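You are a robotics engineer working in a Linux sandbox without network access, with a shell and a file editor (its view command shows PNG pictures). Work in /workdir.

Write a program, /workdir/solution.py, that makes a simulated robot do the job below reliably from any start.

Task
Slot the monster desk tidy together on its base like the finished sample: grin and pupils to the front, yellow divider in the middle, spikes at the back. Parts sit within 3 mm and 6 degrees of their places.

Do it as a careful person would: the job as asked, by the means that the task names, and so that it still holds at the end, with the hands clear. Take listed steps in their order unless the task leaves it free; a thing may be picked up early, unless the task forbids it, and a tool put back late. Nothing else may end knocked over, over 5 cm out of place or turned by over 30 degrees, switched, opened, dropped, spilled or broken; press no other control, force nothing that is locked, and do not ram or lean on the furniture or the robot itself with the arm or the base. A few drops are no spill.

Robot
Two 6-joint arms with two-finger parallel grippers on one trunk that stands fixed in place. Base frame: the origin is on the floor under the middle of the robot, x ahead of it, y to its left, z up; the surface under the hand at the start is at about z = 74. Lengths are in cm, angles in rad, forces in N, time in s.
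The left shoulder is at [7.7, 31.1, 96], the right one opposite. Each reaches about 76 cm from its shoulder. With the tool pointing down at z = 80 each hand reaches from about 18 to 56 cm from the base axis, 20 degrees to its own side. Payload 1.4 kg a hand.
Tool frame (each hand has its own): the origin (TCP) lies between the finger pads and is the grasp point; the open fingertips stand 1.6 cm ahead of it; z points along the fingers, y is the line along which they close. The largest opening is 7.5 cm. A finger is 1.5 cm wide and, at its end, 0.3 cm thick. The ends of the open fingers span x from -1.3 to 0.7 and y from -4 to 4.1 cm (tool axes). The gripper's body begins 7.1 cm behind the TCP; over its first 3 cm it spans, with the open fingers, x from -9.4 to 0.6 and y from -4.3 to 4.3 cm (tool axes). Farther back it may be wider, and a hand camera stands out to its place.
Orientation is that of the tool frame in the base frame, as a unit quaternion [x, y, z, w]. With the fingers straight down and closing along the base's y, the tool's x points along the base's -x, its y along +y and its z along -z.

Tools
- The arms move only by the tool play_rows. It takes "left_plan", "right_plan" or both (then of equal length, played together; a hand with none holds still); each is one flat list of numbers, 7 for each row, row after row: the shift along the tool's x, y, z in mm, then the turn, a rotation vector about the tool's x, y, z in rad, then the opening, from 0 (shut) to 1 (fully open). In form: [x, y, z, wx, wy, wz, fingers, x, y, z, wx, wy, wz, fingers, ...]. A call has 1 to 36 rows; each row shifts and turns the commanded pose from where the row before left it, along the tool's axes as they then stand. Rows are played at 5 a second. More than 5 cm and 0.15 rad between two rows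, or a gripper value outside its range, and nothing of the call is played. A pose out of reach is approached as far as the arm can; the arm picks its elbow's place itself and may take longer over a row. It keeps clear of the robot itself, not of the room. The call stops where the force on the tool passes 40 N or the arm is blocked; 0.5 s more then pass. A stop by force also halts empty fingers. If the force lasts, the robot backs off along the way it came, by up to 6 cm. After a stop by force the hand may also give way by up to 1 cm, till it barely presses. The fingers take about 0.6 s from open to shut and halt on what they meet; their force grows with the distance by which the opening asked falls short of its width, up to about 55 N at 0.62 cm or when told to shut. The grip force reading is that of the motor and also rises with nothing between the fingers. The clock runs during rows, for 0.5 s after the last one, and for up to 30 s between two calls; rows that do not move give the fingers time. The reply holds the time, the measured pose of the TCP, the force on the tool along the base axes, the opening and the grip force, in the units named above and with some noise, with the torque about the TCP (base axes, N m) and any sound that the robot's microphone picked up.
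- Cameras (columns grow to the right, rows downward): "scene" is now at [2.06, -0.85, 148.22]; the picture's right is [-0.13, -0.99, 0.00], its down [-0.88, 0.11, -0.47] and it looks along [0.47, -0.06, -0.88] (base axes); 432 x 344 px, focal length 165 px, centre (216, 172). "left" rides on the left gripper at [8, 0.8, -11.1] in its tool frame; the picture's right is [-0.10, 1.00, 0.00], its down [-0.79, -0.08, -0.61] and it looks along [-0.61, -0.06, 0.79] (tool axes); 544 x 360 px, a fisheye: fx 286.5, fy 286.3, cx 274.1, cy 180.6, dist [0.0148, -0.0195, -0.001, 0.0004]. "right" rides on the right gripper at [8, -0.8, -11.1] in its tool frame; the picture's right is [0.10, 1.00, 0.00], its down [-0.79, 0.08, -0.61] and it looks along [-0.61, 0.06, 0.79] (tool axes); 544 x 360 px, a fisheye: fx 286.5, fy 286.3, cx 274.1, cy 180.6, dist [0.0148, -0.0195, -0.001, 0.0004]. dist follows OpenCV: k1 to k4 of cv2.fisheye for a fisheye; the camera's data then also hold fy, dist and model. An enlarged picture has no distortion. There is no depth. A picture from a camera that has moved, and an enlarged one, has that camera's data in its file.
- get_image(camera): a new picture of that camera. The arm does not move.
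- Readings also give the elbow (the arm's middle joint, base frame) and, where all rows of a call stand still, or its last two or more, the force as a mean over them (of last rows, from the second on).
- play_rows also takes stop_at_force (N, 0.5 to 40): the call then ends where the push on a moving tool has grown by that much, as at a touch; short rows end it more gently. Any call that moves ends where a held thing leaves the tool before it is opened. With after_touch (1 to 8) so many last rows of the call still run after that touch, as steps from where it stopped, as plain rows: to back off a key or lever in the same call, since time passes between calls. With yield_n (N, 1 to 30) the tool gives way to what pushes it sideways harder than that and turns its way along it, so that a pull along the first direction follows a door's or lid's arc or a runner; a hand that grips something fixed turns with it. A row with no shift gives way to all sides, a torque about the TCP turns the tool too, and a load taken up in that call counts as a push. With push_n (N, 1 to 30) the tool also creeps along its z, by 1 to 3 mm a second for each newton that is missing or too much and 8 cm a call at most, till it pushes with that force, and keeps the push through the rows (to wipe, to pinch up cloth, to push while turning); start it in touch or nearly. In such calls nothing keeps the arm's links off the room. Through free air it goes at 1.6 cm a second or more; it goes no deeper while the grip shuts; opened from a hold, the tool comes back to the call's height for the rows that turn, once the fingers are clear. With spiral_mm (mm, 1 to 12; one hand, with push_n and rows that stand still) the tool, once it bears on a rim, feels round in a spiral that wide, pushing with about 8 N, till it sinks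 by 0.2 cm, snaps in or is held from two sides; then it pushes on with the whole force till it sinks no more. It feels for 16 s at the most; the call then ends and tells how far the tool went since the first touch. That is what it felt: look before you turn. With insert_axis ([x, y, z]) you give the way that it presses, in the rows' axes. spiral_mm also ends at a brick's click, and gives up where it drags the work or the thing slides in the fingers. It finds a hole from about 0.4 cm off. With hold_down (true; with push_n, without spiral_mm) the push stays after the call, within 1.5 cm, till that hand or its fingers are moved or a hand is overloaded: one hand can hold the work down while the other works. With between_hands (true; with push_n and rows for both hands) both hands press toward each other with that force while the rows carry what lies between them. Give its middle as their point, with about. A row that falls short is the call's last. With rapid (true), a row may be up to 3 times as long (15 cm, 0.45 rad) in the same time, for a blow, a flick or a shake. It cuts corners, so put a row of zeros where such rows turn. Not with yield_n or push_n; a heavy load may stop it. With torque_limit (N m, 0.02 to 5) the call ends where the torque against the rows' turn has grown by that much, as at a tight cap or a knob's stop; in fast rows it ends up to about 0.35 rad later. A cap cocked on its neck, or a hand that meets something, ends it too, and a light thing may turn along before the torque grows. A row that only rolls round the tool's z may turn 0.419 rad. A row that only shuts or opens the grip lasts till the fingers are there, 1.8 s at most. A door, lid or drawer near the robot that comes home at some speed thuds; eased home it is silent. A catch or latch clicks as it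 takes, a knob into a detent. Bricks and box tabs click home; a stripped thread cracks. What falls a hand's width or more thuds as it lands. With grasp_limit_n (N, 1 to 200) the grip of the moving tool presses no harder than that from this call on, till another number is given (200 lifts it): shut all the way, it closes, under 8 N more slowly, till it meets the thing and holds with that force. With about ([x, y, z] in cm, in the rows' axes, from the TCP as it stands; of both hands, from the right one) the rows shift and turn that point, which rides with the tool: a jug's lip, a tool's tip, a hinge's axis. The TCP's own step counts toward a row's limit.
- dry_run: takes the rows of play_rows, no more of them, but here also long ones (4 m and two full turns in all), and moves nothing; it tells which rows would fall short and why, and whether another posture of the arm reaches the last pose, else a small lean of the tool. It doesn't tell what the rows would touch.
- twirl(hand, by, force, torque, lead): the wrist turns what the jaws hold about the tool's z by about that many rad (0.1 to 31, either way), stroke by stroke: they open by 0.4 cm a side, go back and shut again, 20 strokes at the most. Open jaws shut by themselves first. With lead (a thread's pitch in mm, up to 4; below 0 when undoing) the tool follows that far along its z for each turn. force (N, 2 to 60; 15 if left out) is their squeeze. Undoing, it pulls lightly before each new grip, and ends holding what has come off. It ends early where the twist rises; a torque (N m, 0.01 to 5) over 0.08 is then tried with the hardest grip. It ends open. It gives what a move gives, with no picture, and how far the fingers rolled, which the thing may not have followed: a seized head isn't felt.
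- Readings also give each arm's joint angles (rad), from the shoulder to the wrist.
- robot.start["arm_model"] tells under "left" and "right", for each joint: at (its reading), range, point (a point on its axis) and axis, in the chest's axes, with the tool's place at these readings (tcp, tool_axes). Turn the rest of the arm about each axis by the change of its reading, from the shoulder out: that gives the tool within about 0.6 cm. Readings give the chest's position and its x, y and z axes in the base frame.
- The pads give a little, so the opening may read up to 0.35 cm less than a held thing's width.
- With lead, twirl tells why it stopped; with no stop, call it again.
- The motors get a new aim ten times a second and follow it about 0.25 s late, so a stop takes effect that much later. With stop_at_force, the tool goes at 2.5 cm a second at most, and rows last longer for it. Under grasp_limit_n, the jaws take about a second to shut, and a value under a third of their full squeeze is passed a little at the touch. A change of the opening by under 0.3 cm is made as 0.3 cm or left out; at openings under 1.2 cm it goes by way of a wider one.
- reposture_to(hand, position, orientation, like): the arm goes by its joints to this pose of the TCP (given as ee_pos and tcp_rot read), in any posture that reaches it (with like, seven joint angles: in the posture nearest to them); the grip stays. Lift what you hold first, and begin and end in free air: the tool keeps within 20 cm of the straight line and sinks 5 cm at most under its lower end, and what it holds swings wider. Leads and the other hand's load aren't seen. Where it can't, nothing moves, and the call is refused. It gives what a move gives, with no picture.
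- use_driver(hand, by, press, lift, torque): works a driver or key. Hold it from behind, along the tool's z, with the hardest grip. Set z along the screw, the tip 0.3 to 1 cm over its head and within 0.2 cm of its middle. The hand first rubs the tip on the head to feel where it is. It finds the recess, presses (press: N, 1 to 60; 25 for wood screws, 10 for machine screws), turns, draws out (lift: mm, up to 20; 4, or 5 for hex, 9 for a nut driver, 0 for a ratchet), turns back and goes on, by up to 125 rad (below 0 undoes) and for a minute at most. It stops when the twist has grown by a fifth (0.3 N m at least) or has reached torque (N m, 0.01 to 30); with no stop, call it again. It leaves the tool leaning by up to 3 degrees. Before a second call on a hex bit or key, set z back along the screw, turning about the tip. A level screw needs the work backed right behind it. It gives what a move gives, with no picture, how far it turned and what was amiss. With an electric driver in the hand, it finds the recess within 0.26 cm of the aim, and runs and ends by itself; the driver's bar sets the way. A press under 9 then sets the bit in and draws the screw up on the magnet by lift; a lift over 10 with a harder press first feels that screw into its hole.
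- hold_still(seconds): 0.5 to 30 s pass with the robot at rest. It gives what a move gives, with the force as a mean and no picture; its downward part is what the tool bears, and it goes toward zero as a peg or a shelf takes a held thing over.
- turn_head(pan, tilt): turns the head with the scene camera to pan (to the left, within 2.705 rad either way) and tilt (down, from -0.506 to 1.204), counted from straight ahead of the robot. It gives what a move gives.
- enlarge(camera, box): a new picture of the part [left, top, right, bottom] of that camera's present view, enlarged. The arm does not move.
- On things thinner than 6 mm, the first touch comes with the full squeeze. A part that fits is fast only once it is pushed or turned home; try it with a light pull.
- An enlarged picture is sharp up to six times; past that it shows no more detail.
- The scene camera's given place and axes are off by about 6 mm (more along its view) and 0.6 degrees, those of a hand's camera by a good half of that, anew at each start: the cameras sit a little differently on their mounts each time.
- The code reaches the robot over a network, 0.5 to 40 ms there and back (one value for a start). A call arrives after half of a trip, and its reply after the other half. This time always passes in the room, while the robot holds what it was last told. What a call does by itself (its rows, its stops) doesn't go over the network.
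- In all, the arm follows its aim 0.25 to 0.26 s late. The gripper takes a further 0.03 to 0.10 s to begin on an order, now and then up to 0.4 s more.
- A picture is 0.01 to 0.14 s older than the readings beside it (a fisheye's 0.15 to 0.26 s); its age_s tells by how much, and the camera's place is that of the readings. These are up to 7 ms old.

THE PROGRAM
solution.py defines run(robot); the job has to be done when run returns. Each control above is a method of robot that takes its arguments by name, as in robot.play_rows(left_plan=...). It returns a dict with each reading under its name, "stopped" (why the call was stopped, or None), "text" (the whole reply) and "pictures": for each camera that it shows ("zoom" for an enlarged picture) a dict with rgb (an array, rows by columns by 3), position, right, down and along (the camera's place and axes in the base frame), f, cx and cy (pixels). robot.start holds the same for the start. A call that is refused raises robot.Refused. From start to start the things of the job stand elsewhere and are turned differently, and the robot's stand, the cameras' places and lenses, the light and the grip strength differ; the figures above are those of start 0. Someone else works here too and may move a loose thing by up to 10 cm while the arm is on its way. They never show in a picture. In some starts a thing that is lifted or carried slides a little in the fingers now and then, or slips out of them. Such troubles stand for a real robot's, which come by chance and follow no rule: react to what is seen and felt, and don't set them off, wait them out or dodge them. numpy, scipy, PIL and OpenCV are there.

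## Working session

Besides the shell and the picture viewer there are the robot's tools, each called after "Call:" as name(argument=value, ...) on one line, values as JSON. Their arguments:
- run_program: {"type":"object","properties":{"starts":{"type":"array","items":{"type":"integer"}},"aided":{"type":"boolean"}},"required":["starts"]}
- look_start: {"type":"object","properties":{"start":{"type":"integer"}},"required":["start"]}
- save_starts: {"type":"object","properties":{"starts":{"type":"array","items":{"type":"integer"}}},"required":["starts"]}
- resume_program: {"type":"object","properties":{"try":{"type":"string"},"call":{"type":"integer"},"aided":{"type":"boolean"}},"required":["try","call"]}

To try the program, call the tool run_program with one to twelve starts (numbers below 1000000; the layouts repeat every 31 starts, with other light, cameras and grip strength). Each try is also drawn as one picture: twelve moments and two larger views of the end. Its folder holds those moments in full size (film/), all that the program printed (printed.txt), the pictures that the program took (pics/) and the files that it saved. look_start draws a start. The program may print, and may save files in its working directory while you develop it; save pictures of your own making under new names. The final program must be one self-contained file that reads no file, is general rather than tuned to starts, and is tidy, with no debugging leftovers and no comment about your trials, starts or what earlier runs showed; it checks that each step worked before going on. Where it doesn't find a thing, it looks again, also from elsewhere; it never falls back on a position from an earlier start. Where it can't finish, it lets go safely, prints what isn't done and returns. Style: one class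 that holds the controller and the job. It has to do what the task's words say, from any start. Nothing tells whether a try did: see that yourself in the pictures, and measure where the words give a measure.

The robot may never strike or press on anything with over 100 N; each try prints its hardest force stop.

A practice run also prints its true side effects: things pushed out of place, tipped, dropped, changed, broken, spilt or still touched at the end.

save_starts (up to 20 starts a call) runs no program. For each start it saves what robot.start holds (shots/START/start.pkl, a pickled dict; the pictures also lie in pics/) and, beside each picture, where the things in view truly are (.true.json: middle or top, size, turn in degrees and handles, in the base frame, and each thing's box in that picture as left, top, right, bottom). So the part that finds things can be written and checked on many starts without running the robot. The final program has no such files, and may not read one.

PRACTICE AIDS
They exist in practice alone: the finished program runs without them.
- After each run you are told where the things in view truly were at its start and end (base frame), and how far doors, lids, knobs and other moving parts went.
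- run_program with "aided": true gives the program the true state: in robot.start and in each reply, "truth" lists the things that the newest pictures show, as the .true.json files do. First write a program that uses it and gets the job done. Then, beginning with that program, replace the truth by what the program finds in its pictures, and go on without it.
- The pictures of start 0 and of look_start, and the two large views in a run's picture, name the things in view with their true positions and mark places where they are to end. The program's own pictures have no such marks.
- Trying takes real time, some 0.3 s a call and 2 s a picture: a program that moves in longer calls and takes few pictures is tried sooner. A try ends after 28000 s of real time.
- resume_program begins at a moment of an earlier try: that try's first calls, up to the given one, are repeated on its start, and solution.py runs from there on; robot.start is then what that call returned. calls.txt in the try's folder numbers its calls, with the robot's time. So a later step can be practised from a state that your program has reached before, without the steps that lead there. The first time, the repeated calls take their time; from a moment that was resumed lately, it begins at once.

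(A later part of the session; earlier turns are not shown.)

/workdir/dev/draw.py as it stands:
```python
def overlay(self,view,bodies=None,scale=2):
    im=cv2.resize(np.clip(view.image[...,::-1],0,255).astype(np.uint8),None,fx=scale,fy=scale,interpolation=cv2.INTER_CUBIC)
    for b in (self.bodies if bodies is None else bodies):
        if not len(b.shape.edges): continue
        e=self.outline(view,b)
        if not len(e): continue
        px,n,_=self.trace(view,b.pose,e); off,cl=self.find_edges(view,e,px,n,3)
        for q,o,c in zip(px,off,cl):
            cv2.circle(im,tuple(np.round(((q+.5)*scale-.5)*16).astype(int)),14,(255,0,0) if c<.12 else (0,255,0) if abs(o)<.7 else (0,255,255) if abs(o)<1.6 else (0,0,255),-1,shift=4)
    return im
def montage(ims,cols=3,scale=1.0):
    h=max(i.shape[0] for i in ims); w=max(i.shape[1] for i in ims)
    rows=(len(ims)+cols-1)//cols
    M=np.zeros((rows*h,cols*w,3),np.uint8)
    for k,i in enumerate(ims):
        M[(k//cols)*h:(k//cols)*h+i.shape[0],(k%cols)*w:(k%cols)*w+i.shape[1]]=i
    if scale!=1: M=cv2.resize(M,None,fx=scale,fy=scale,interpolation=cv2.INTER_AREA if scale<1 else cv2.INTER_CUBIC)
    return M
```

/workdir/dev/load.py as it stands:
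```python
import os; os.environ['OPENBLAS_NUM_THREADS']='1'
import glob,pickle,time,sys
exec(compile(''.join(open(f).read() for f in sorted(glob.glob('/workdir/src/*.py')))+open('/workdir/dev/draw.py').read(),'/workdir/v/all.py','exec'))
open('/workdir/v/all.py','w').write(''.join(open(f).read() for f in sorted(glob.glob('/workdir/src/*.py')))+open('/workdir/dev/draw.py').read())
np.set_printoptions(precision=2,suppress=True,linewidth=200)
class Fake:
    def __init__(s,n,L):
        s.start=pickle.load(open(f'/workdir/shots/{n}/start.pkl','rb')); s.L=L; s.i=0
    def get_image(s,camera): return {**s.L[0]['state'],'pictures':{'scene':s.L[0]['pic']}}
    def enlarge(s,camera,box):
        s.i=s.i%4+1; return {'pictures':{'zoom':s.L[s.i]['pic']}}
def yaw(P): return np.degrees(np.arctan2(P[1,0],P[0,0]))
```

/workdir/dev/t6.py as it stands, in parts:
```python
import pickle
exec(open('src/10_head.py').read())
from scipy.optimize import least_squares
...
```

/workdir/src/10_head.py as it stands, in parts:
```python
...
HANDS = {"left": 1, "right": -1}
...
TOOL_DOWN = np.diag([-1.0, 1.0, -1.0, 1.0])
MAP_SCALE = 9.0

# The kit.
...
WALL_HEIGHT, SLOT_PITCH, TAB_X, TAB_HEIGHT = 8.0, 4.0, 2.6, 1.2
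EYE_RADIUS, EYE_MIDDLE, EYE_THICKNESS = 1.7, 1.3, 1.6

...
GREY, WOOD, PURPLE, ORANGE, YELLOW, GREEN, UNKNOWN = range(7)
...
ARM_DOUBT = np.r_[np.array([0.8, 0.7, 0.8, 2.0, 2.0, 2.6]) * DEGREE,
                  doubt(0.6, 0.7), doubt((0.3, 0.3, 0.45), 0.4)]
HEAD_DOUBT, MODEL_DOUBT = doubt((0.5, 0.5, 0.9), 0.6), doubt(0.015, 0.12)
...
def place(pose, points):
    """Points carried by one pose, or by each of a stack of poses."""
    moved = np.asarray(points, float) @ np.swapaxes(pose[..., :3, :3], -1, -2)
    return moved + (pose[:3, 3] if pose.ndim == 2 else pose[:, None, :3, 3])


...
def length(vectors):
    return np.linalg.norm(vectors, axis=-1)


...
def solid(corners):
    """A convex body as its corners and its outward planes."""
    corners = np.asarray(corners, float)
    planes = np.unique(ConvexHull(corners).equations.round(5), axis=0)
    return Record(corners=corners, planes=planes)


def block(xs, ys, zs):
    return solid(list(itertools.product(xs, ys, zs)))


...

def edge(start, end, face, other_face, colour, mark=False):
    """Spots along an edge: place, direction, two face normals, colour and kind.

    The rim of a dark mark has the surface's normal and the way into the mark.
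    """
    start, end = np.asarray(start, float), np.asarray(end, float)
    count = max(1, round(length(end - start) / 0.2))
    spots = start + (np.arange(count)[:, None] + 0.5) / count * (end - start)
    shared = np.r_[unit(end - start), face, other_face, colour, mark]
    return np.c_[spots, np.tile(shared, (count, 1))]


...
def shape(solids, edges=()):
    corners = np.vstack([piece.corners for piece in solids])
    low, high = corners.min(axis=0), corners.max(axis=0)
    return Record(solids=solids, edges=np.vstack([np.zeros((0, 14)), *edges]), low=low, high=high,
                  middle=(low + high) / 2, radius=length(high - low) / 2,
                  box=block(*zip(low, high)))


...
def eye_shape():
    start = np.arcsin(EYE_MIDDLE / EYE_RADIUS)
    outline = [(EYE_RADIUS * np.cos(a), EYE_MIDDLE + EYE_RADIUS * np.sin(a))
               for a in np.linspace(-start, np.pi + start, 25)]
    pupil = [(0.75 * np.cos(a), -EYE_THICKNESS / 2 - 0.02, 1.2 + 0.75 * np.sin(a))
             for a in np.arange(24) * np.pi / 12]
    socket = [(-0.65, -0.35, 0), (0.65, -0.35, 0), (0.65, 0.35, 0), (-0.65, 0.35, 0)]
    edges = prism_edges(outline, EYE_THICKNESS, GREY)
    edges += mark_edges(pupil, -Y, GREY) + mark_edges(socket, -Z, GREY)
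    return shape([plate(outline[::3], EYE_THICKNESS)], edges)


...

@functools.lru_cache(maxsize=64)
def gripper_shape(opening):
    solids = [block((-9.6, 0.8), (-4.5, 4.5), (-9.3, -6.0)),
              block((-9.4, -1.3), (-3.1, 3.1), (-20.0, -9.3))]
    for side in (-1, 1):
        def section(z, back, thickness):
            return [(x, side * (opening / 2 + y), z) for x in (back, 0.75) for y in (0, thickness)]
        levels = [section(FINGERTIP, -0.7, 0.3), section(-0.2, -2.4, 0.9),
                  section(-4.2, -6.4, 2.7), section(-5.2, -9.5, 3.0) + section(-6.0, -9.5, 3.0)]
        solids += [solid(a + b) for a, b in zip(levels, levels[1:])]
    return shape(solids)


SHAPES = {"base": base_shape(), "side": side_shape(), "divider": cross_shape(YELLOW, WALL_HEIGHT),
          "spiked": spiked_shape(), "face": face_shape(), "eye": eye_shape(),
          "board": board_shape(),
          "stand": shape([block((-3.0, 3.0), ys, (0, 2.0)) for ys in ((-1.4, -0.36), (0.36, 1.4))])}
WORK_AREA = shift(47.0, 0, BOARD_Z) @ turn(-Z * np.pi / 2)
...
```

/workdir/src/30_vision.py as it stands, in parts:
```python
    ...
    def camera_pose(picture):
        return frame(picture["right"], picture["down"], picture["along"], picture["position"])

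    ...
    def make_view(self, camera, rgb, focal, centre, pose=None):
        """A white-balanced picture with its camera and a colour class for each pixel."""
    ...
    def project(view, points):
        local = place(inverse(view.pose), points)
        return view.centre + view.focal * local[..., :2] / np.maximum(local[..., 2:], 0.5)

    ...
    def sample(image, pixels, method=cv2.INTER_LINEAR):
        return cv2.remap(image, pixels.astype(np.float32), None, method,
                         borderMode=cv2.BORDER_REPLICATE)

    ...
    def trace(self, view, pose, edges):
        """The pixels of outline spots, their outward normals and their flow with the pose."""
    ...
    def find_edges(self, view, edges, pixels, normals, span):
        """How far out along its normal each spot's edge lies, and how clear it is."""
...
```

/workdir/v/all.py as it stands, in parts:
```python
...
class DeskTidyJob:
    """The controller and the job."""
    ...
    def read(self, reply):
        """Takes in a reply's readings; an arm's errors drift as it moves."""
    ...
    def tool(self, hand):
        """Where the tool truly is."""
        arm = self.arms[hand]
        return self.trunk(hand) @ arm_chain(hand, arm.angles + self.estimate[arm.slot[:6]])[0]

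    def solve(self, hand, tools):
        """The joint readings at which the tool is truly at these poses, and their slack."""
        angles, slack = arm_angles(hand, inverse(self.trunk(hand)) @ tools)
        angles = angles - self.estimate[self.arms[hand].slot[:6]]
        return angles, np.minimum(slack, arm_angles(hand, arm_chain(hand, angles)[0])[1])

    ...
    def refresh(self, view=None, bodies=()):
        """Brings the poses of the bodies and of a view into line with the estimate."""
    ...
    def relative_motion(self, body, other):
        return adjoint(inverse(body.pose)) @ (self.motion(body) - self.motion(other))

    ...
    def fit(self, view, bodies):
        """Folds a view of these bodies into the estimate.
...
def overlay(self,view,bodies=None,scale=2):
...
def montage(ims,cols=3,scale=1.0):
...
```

View /workdir/v/m.png

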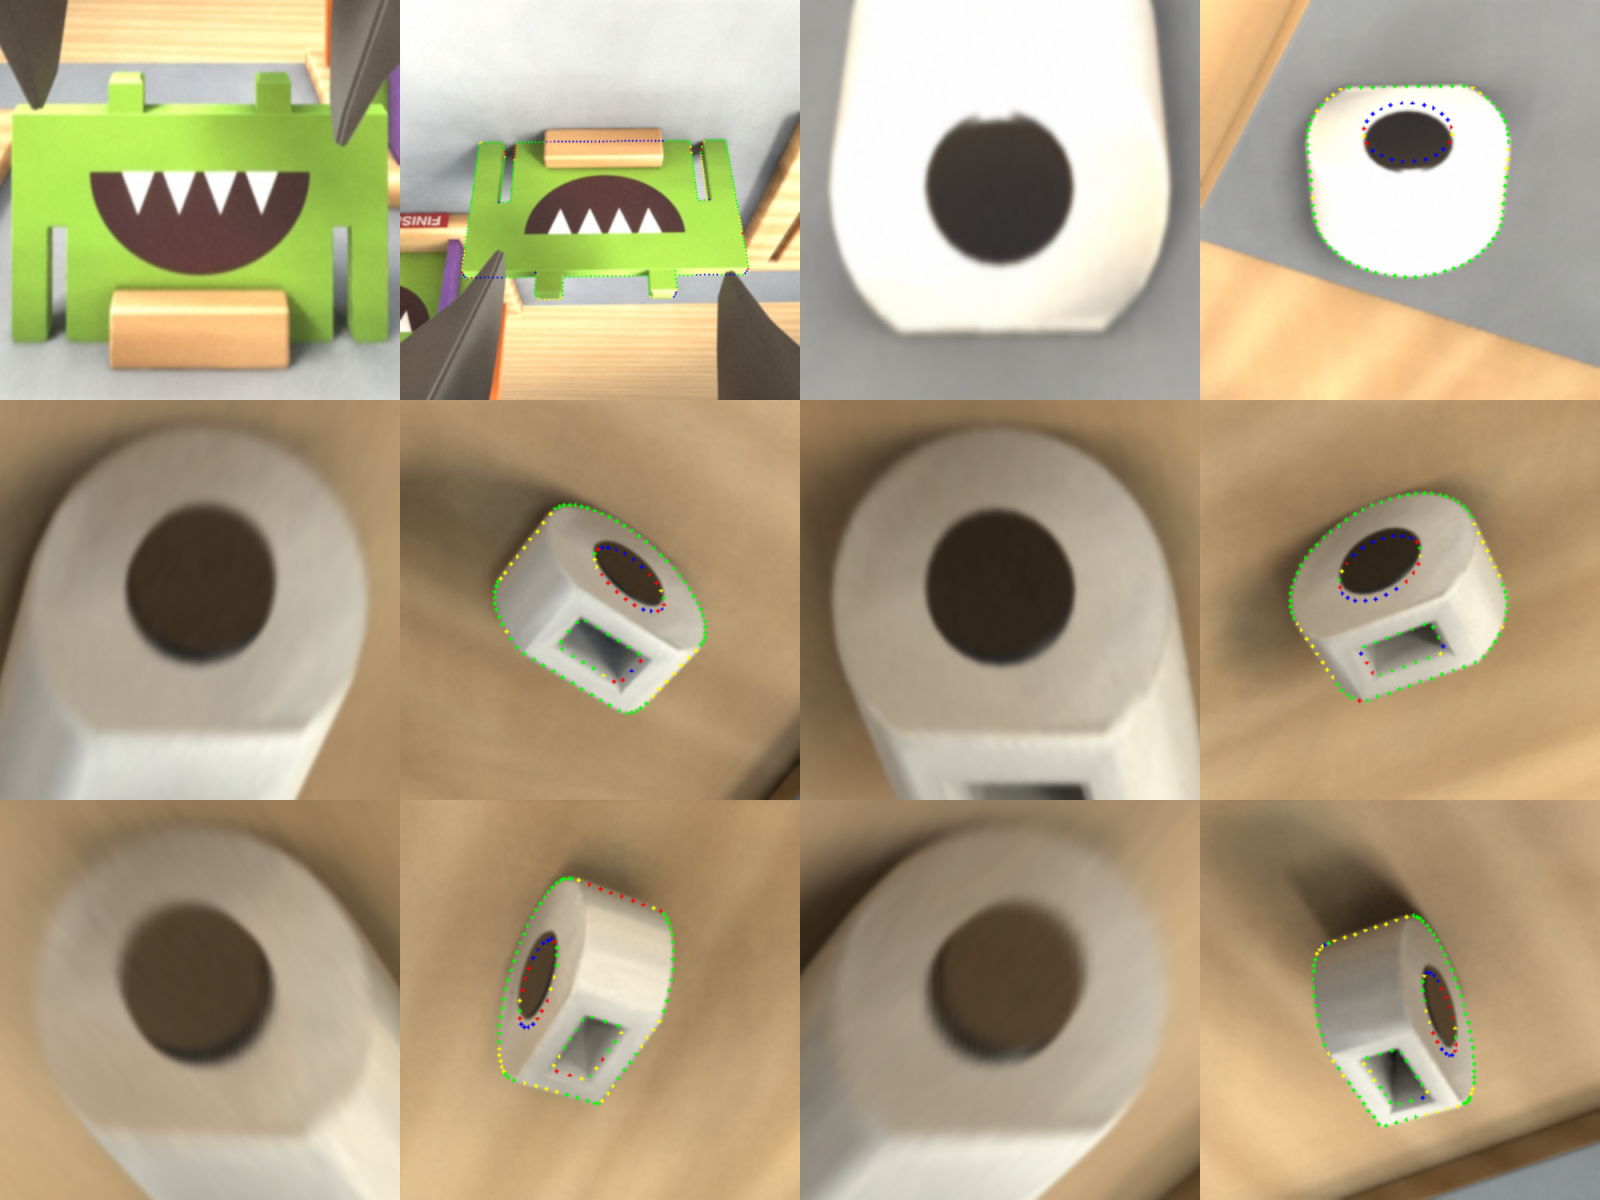

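```bash
cd /workdir; python3 - <<'EOF'
s=open('src/10_head.py').read()
s=s.replace("-EYE_THICKNESS / 2 - 0.02, 1.2 + 0.75","-EYE_THICKNESS / 2 - 0.04, 1.44 + 0.76").replace("(0.75 * np.cos(a)","(0.76 * np.cos(a)")
s=s.replace("EYE_RADIUS, EYE_MIDDLE, EYE_THICKNESS = 1.7, 1.3, 1.6","EYE_RADIUS, EYE_MIDDLE, EYE_THICKNESS = 1.68, 1.3, 1.58")
a=s.index("@functools.lru_cache"); b=s.index("SHAPES = {")
s=s[:a]+'''@functools.lru_cache(maxsize=64)
def gripper_shape(opening):
    solids = [block((-9.6, 0.8), (-4.5, 4.5), (-9.3, -6.0)),
              block((-9.4, -1.3), (-3.1, 3.1), (-20.0, -9.3))]
    edges = []
    for side in (-1, 1):
        levels = np.array([[(x, side * (opening / 2 + y), z) for x in (back, FINGER_EDGE)
                            for y in (0, thickness)] for z, back, thickness in FINGER])
        solids += [solid([*upper, *lower]) for upper, lower in zip(levels, levels[1:])]
        edges.append(edge(levels[0, 2], levels[0, 3], X, Z, GREY, pitch=0.05))
        for upper, lower in zip(levels[:-3], levels[1:]):
            edges += [edge(upper[3], lower[3], X, side * Y, GREY),
                      edge(upper[0], lower[0], -side * Y, -X, GREY)]
    return shape(solids, edges)


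'''+s[b:]
s=s.replace("def edge(start, end, face, other_face, colour, mark=False):","def edge(start, end, face, other_face, colour, mark=False, pitch=0.2):").replace("round(length(end - start) / 0.2)","round(length(end - start) / pitch)")
s=s.replace("MAP_SCALE = 9.0\n","""# A finger's straight edge, and its sections along the tool: z, the other edge and the thickness.
FINGER_EDGE = 0.7
FINGER = [(1.6, -0.6, 0.3), (0.8, -1.3, 0.55), (0.0, -2.1, 0.85), (-1.0, -3.1, 1.4), (-2.0, -4.1, 2.0), (-3.0, -5.1, 2.6), (-4.2, -6.4, 2.9), (-5.2, -9.5, 3.0), (-6.0, -9.5, 3.0)]
MAP_SCALE = 9.0
""")
open('src/10_head.py','w').write(s)
EOF
cat > dev/t12.py <<'EOF'
exec(open('dev/load.py').read())
from scipy.optimize import least_squares
cams=[]
for f in sorted(glob.glob('runs/010_start*/log.pkl')):
    L=pickle.load(open(f,'rb')); n=int(f.split('start')[1].split('/')[0])
    for h in HANDS:
        j=DeskTidyJob(Fake(n,L)); j.balance=lambda v,c,i:i; vs=[]
        for e in L:
            if e['cam']!=h or e['tag']!='wide' or e['state'][h+'_grip_width']<2: continue
            j.read(e['state']); p=e['pic']; v=j.make_view(h,p['rgb'],p['f'],(p['cx'],p['cy'])); vs.append((v,e['state']))
        cams.append((j,h,vs))
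F=np.array(FINGER); NL=6
def setp(p):
    G=F.copy(); G[:NL,1:]+=p[:2*NL].reshape(NL,2); FINGER[:]=[tuple(r) for r in G]; gripper_shape.cache_clear()
p=np.zeros(2*NL)
for it in range(5):
    setp(p); N=np.eye(len(p))/.3**2; g=-N@p; M=[];S=[];ims=[]
    for j,h,vs in cams:
        j.estimate[:]=0; j.covariance=np.diag(np.r_[HEAD_DOUBT,ARM_DOUBT,ARM_DOUBT]**2); gr=j.arms[h].gripper
        for v,st in vs+vs: j.read(st); j.fit(v,[gr]); S.append(gr.support)
        m=j.estimate[j.arms[h].slot[12:]]; M.append(m.copy()); A=[];E=[];W=[]
        for v,st in vs:
            j.read(st); j.refresh(v); w=round(st[h+'_grip_width'],2); e=gr.shape.edges; px,nm,fl=j.trace(v,gr.pose,e); off,cl=j.find_edges(v,e,px,nm,4)
            R=(nm[:,None]@fl)[:,0]; cols=[]
            for k in range(len(p)):
                l,c=divmod(k,2); hat=np.interp(-e[:,2],-F[:,0],np.eye(len(F))[l]); outer=e[:,6]>.5; tip=e[:,11]>.5
                cols.append(hat*(R[:,0]*~outer if c==0 else R[:,1]*np.sign(e[:,1])*outer*~tip))
            A.append(np.c_[np.array(cols).T,R@j.relative_motion(gr,v)[:,j.arms[h].slot[12:]]]); E.append(off); W.append(.3*cl/(1+(off/1.2)**2))
        ims.append(overlay(j,v,[gr],2)[330:800,250:850]) 
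        A=np.vstack(A);E=np.concatenate(E);W=np.concatenate(W); H=A.T@(A*W[:,None]); b=A.T@(W*E); k=len(p)
        H[k:,k:]+=np.diag(ARM_DOUBT[12:]**-2); b[k:]-=m/ARM_DOUBT[12:]**2
        K=H[:k,k:]@inverse(H[k:,k:]); N+=H[:k,:k]-K@H[k:,:k]; g+=b[:k]-K@b[k:]
    p+=np.linalg.solve(N,g); M=np.array(M)*[1,1,1,57,57,57]
    print(it,np.percentile(S,[0,20,50]),'mean',M.mean(0),'sd',M.std(0))
setp(p); print(np.array(FINGER)[:NL]); cv2.imwrite('v/m.png',montage(ims[:6],3,1))
EOF
python3 dev/t12.py
```

```text
0 [0.35 0.45 0.54] mean [-0.03 -0.31 -0.1   0.18 -0.02  0.32] sd [0.15 0.42 0.43 0.21 0.19 0.35]
1 [0.38 0.51 0.59] mean [-0.02 -0.43  0.07  0.19 -0.02  0.04] sd [0.19 0.37 0.36 0.25 0.19 0.23]
2 [0.41 0.55 0.63] mean [ 0.01 -0.53  0.2   0.   -0.02  0.01] sd [0.19 0.4  0.36 0.24 0.11 0.26]
3 [0.52 0.6  0.65] mean [ 0.03 -0.75  0.32 -0.13 -0.05 -0.02] sd [0.2  0.19 0.34 0.2  0.12 0.15]
4 [0.49 0.64 0.7 ] mean [ 0.05 -0.72  0.37 -0.22 -0.1  -0.07] sd [0.22 0.23 0.33 0.19 0.13 0.21]
[[ 1.6  -1.03  0.24]
 [ 0.8  -1.7   0.69]
 [ 0.   -2.17  0.82]
 [-1.   -2.8   1.23]
 [-2.   -3.42  1.64]
 [-3.   -4.22  2.4 ]]
```

View /workdir/v/m.png

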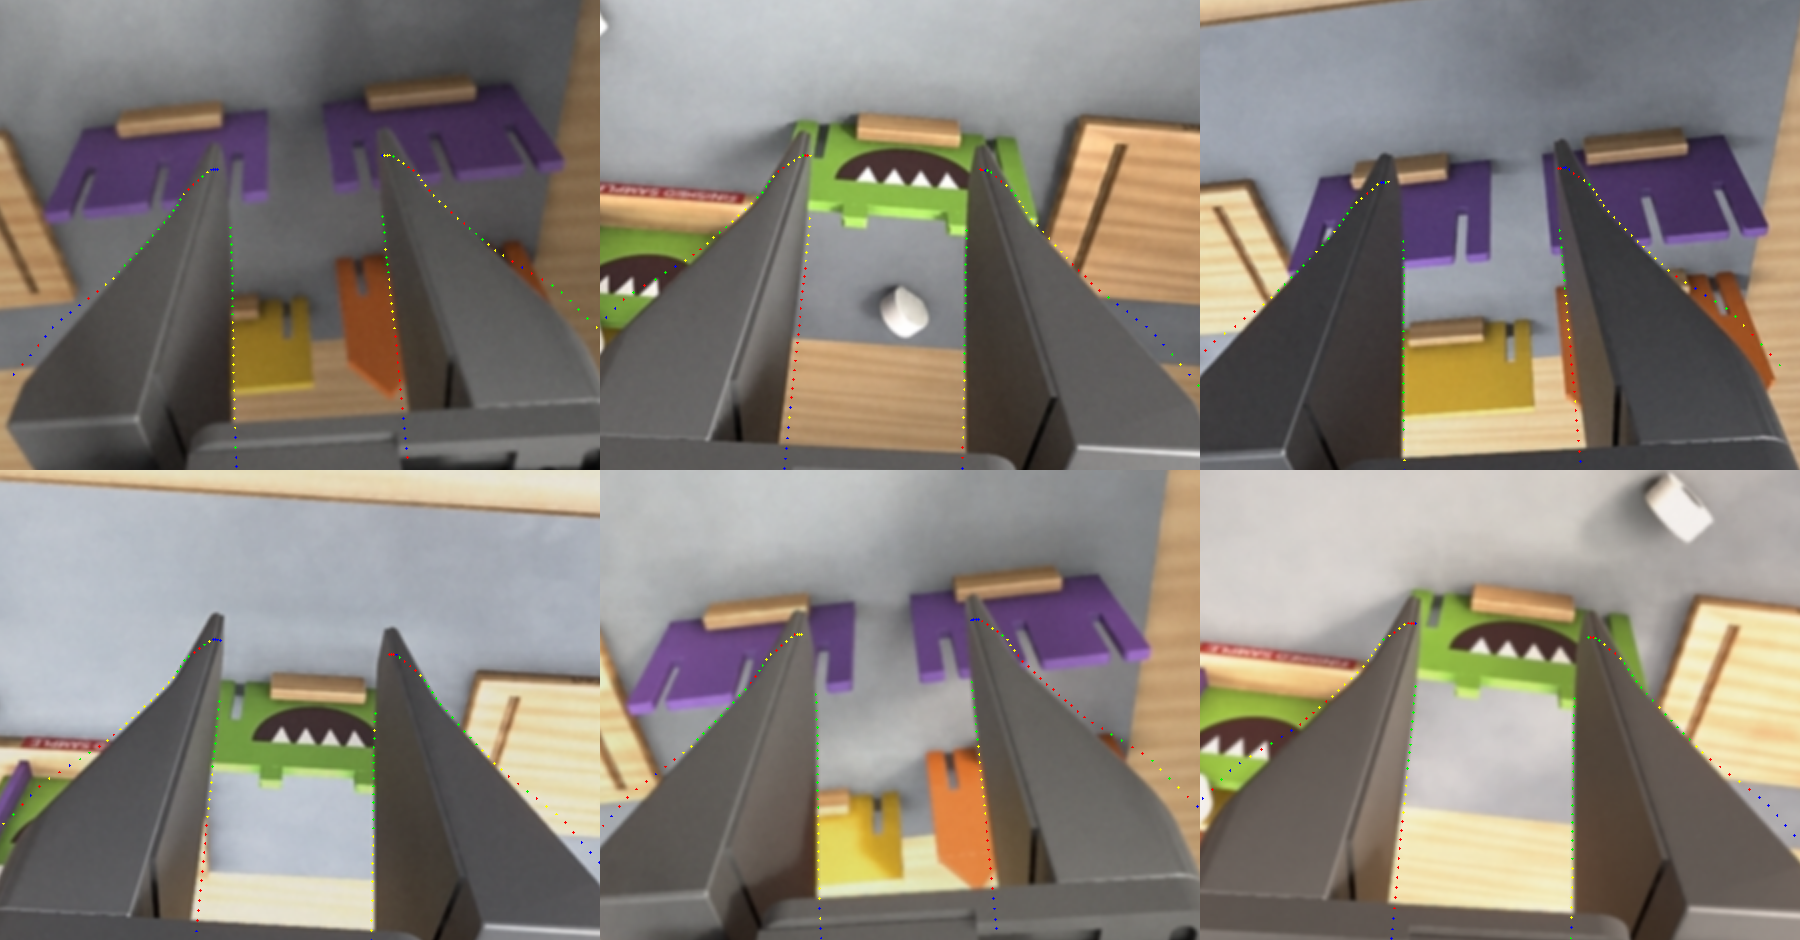

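```bash
cd /workdir; cat > dev/t13.py <<'EOF'
exec(open('dev/load.py').read())
ims=[]
for f in sorted(glob.glob('runs/010_start*/log.pkl')):
    L=pickle.load(open(f,'rb')); n=int(f.split('start')[1].split('/')[0])
    for h in HANDS:
        j=DeskTidyJob(Fake(n,L)); j.balance=lambda v,c,i:i
        for k,e in zip((-1,1),[e for e in L if e['cam']==h and e['tag']=='tip']):
            j.read(e['state']); p=e['pic']; v=j.make_view(h,p['rgb'],p['f'],(p['cx'],p['cy'])); w=j.arms[h].width
            ys=k*w/2+np.linspace(-1,1,200)+k*.15; zs=np.linspace(2.6,0.6,200); G=np.stack(np.meshgrid(ys,zs),-1); P=np.c_[np.full(40000,.7),G.reshape(-1,2)]
            R=j.sample(v.image,j.project(v,place(j.tool(h),P)).reshape(200,200,2))[...,::-1]; R=np.ascontiguousarray((255*np.clip(R/255,0,1)**.6).astype(np.uint8))
            cv2.drawMarker(R,(100,100),(0,0,255),0,14); ims.append(R)
cv2.imwrite('v/m.png',montage(ims,8,1))
EOF
python3 dev/t13.py
```

```text
(no output)
```

View /workdir/v/m.png

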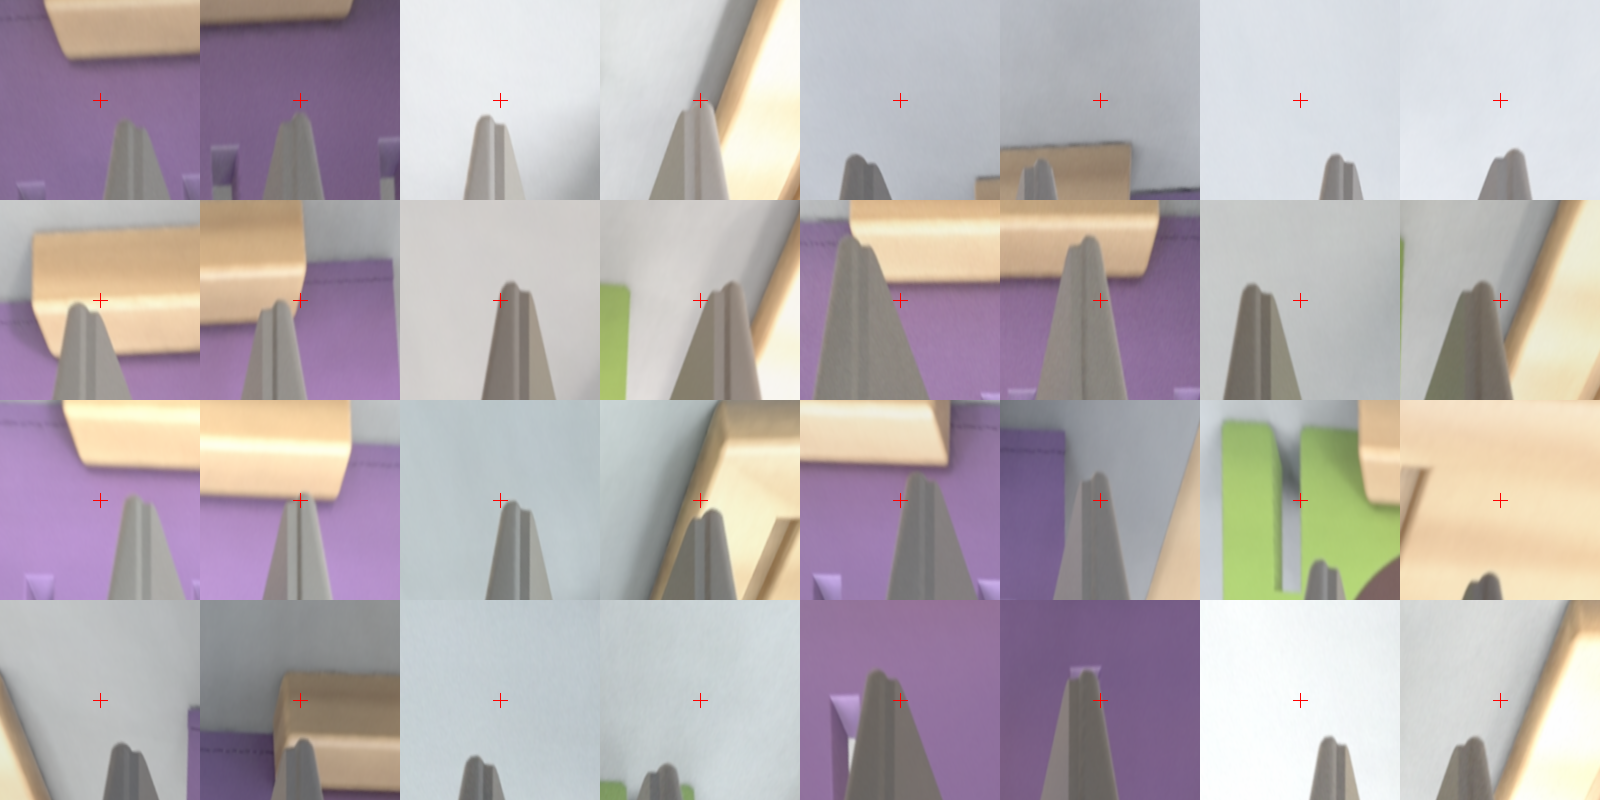

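```bash
cd /workdir; python3 - <<'EOF'
s=open('src/10_head.py').read()
s=s.replace("FINGER_EDGE = 0.7","FINGER_EDGE = 0.65")
a=s.index("FINGER = ["); b=s.index("MAP_SCALE")
s=s[:a]+"FINGER = [(1.55, -0.6, 0.27), (-0.2, -2.2, 0.7), (-1.8, -3.8, 1.5), (-4.2, -6.4, 2.9), (-5.2, -9.5, 3.0), (-6.0, -9.5, 3.0)]\n"+s[b:]
s=s.replace('''        edges.append(edge(levels[0, 2], levels[0, 3], X, Z, GREY, pitch=0.05))
        for upper, lower in zip(levels[:-3], levels[1:]):''','''        edges += [edge(levels[0, 2], levels[0, 3], X, Z, GREY, pitch=0.02),
                  edge(levels[0, 2], levels[0, 0], -side * Y, Z, GREY)]
        for upper, lower in zip(levels[:2], levels[1:]):''')
open('src/10_head.py','w').write(s)
s=open('dev/t12.py').read()
s=s.replace("NL=6","NL=3").replace("outer=e[:,6]>.5; tip=e[:,11]>.5","outer=e[:,6]>.5; tip=e[:,11]>.5").replace("R[:,0]*~outer if c==0","R[:,0]*~outer*~tip if c==0")
open('dev/t12.py','w').write(s)
EOF
python3 dev/t12.py
```

```text
0 [0.6  0.71 0.74] mean [-0.01  0.02 -0.04  0.18  0.13 -0.01] sd [0.2  0.17 0.34 0.22 0.2  0.33]
1 [0.77 0.86 0.89] mean [ 0.02 -0.04 -0.14 -0.11  0.03 -0.02] sd [0.2  0.18 0.35 0.17 0.2  0.27]
2 [0.78 0.87 0.89] mean [ 0.04 -0.02 -0.14 -0.04 -0.02 -0.03] sd [0.21 0.18 0.36 0.18 0.22 0.3 ]
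3 [0.78 0.87 0.89] mean [ 0.04 -0.01 -0.14 -0.03 -0.02 -0.03] sd [0.21 0.18 0.36 0.15 0.22 0.3 ]
4 [0.78 0.87 0.89] mean [ 0.04 -0.01 -0.14 -0.03 -0.02 -0.03] sd [0.21 0.18 0.36 0.16 0.22 0.3 ]
[[ 1.55 -0.53  0.29]
 [-0.2  -1.96  0.57]
 [-1.8  -2.91  1.57]]
```

View /workdir/v/m.png

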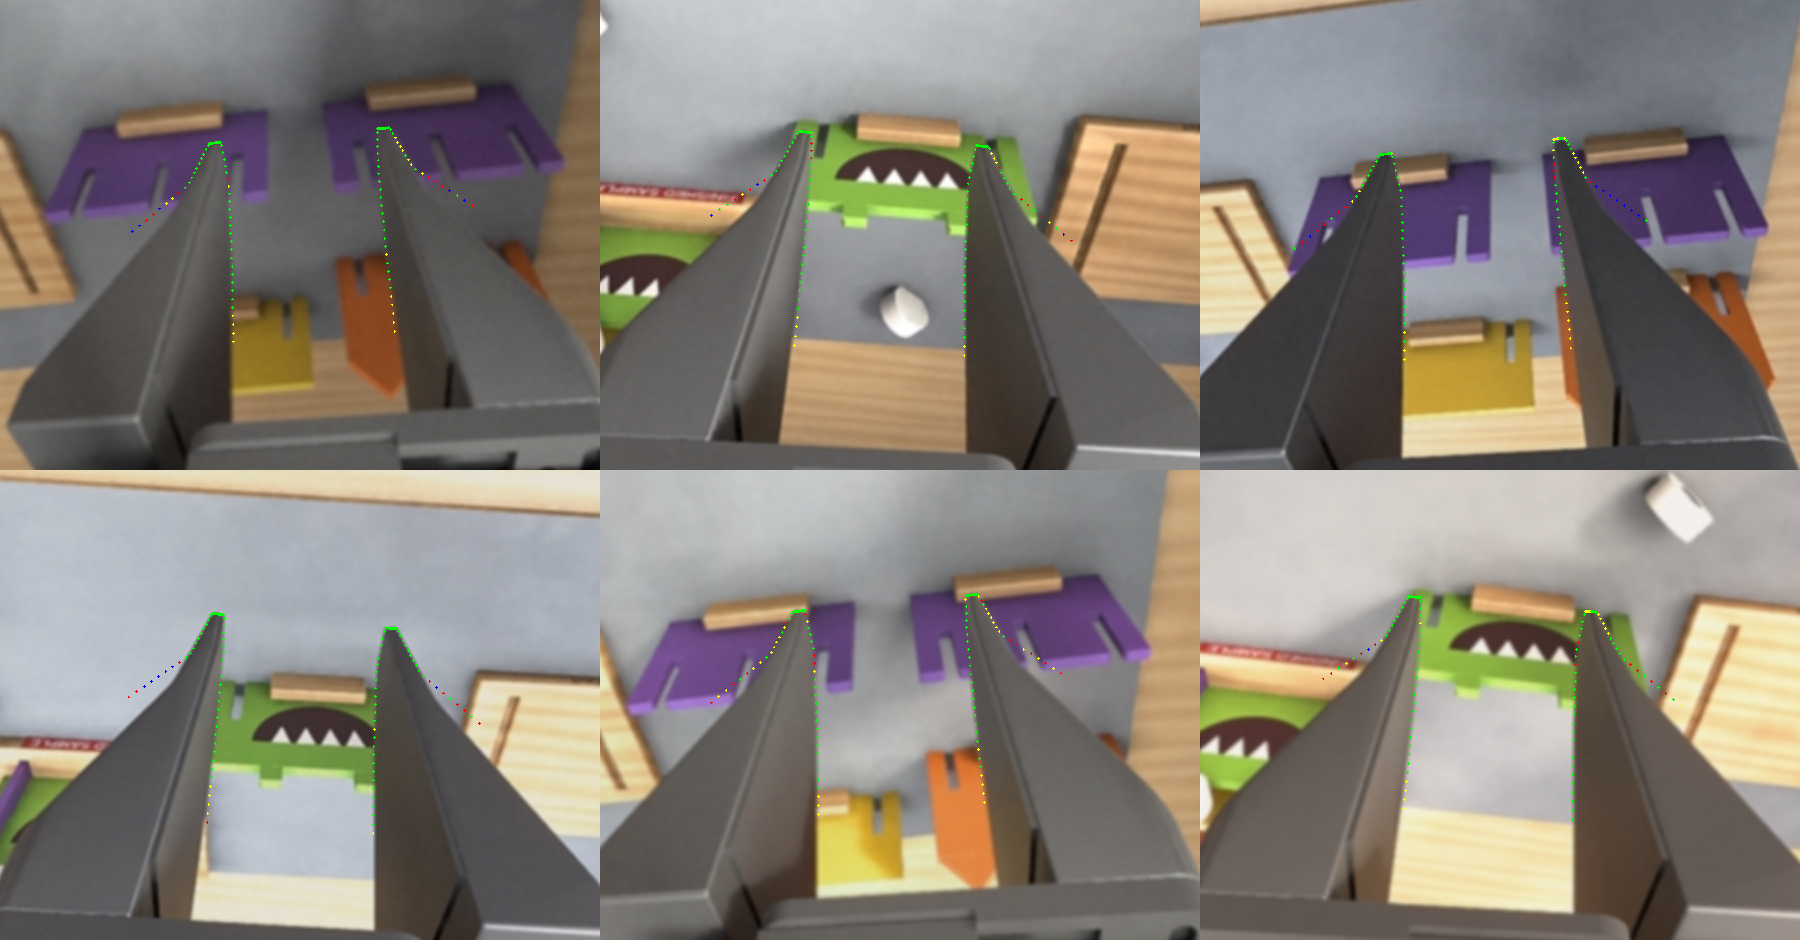

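```bash
cd /workdir; python3 - <<'EOF'
s=open('src/10_head.py').read()
a=s.index("FINGER = ["); b=s.index("MAP_SCALE")
s=s[:a]+"FINGER = [(1.55, -0.53, 0.29), (-0.2, -1.96, 0.57), (-4.2, -6.4, 2.8), (-5.2, -9.5, 3.0),\n          (-6.0, -9.5, 3.0)]\n"+s[b:]
a=s.index("        edges += [edge(levels[0, 2]"); b=s.index("    return shape(solids, edges)\n\n\nSHAPES")
s=s[:a]+'''        tip, pad = levels[:2]
        edges += [edge(tip[2], tip[3], X, Z, GREY, pitch=0.02),
                  edge(tip[3], pad[3], X, side * Y, GREY, pitch=0.1),
                  edge(tip[2], tip[0], -side * Y, Z, GREY),
                  edge(tip[0], pad[0], -side * Y, -X, GREY)]
'''+s[b:]
open('src/10_head.py','w').write(s)
EOF
cat > dev/t14.py <<'EOF'
exec(open('dev/load.py').read())
L=pickle.load(open('runs/009_start12/log.pkl','rb')); p=L[0]['pic']; j=DeskTidyJob(Fake(12,L))
v=j.make_view('scene',p['rgb'],p['f'],(p['cx'],p['cy']),j.camera_pose(p)); im=cv2.resize(p['rgb'][...,::-1],None,fx=3,fy=3,interpolation=cv2.INTER_CUBIC)
for y in range(-90,91,10):
  for x in range(10,101,10):
    q=(j.project(v,np.array([[x,y,74.]]))[0]+.5)*3; cv2.circle(im,(int(q[0]),int(q[1])),2,(0,0,255),-1)
    if x==10: cv2.putText(im,str(y),(int(q[0]),int(q[1])),0,.4,(0,0,255))
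    if y==0: cv2.putText(im,str(x),(int(q[0]),int(q[1])),0,.4,(0,0,255))
f=cv2.imread(sorted(glob.glob('runs/010_start5/film/*'))[-3]); print(f.shape,sorted(glob.glob('runs/010_start5/film/*'))[-4:])
cv2.imwrite('v/m.png',montage([im[:800,:900],f],2,1))
EOF
python3 dev/t14.py
```

```text
(400, 640, 3) ['runs/010_start5/film/08_10s.png', 'runs/010_start5/film/09_10s.png', 'runs/010_start5/film/10_14s.png', 'runs/010_start5/film/11_14s.png']
```

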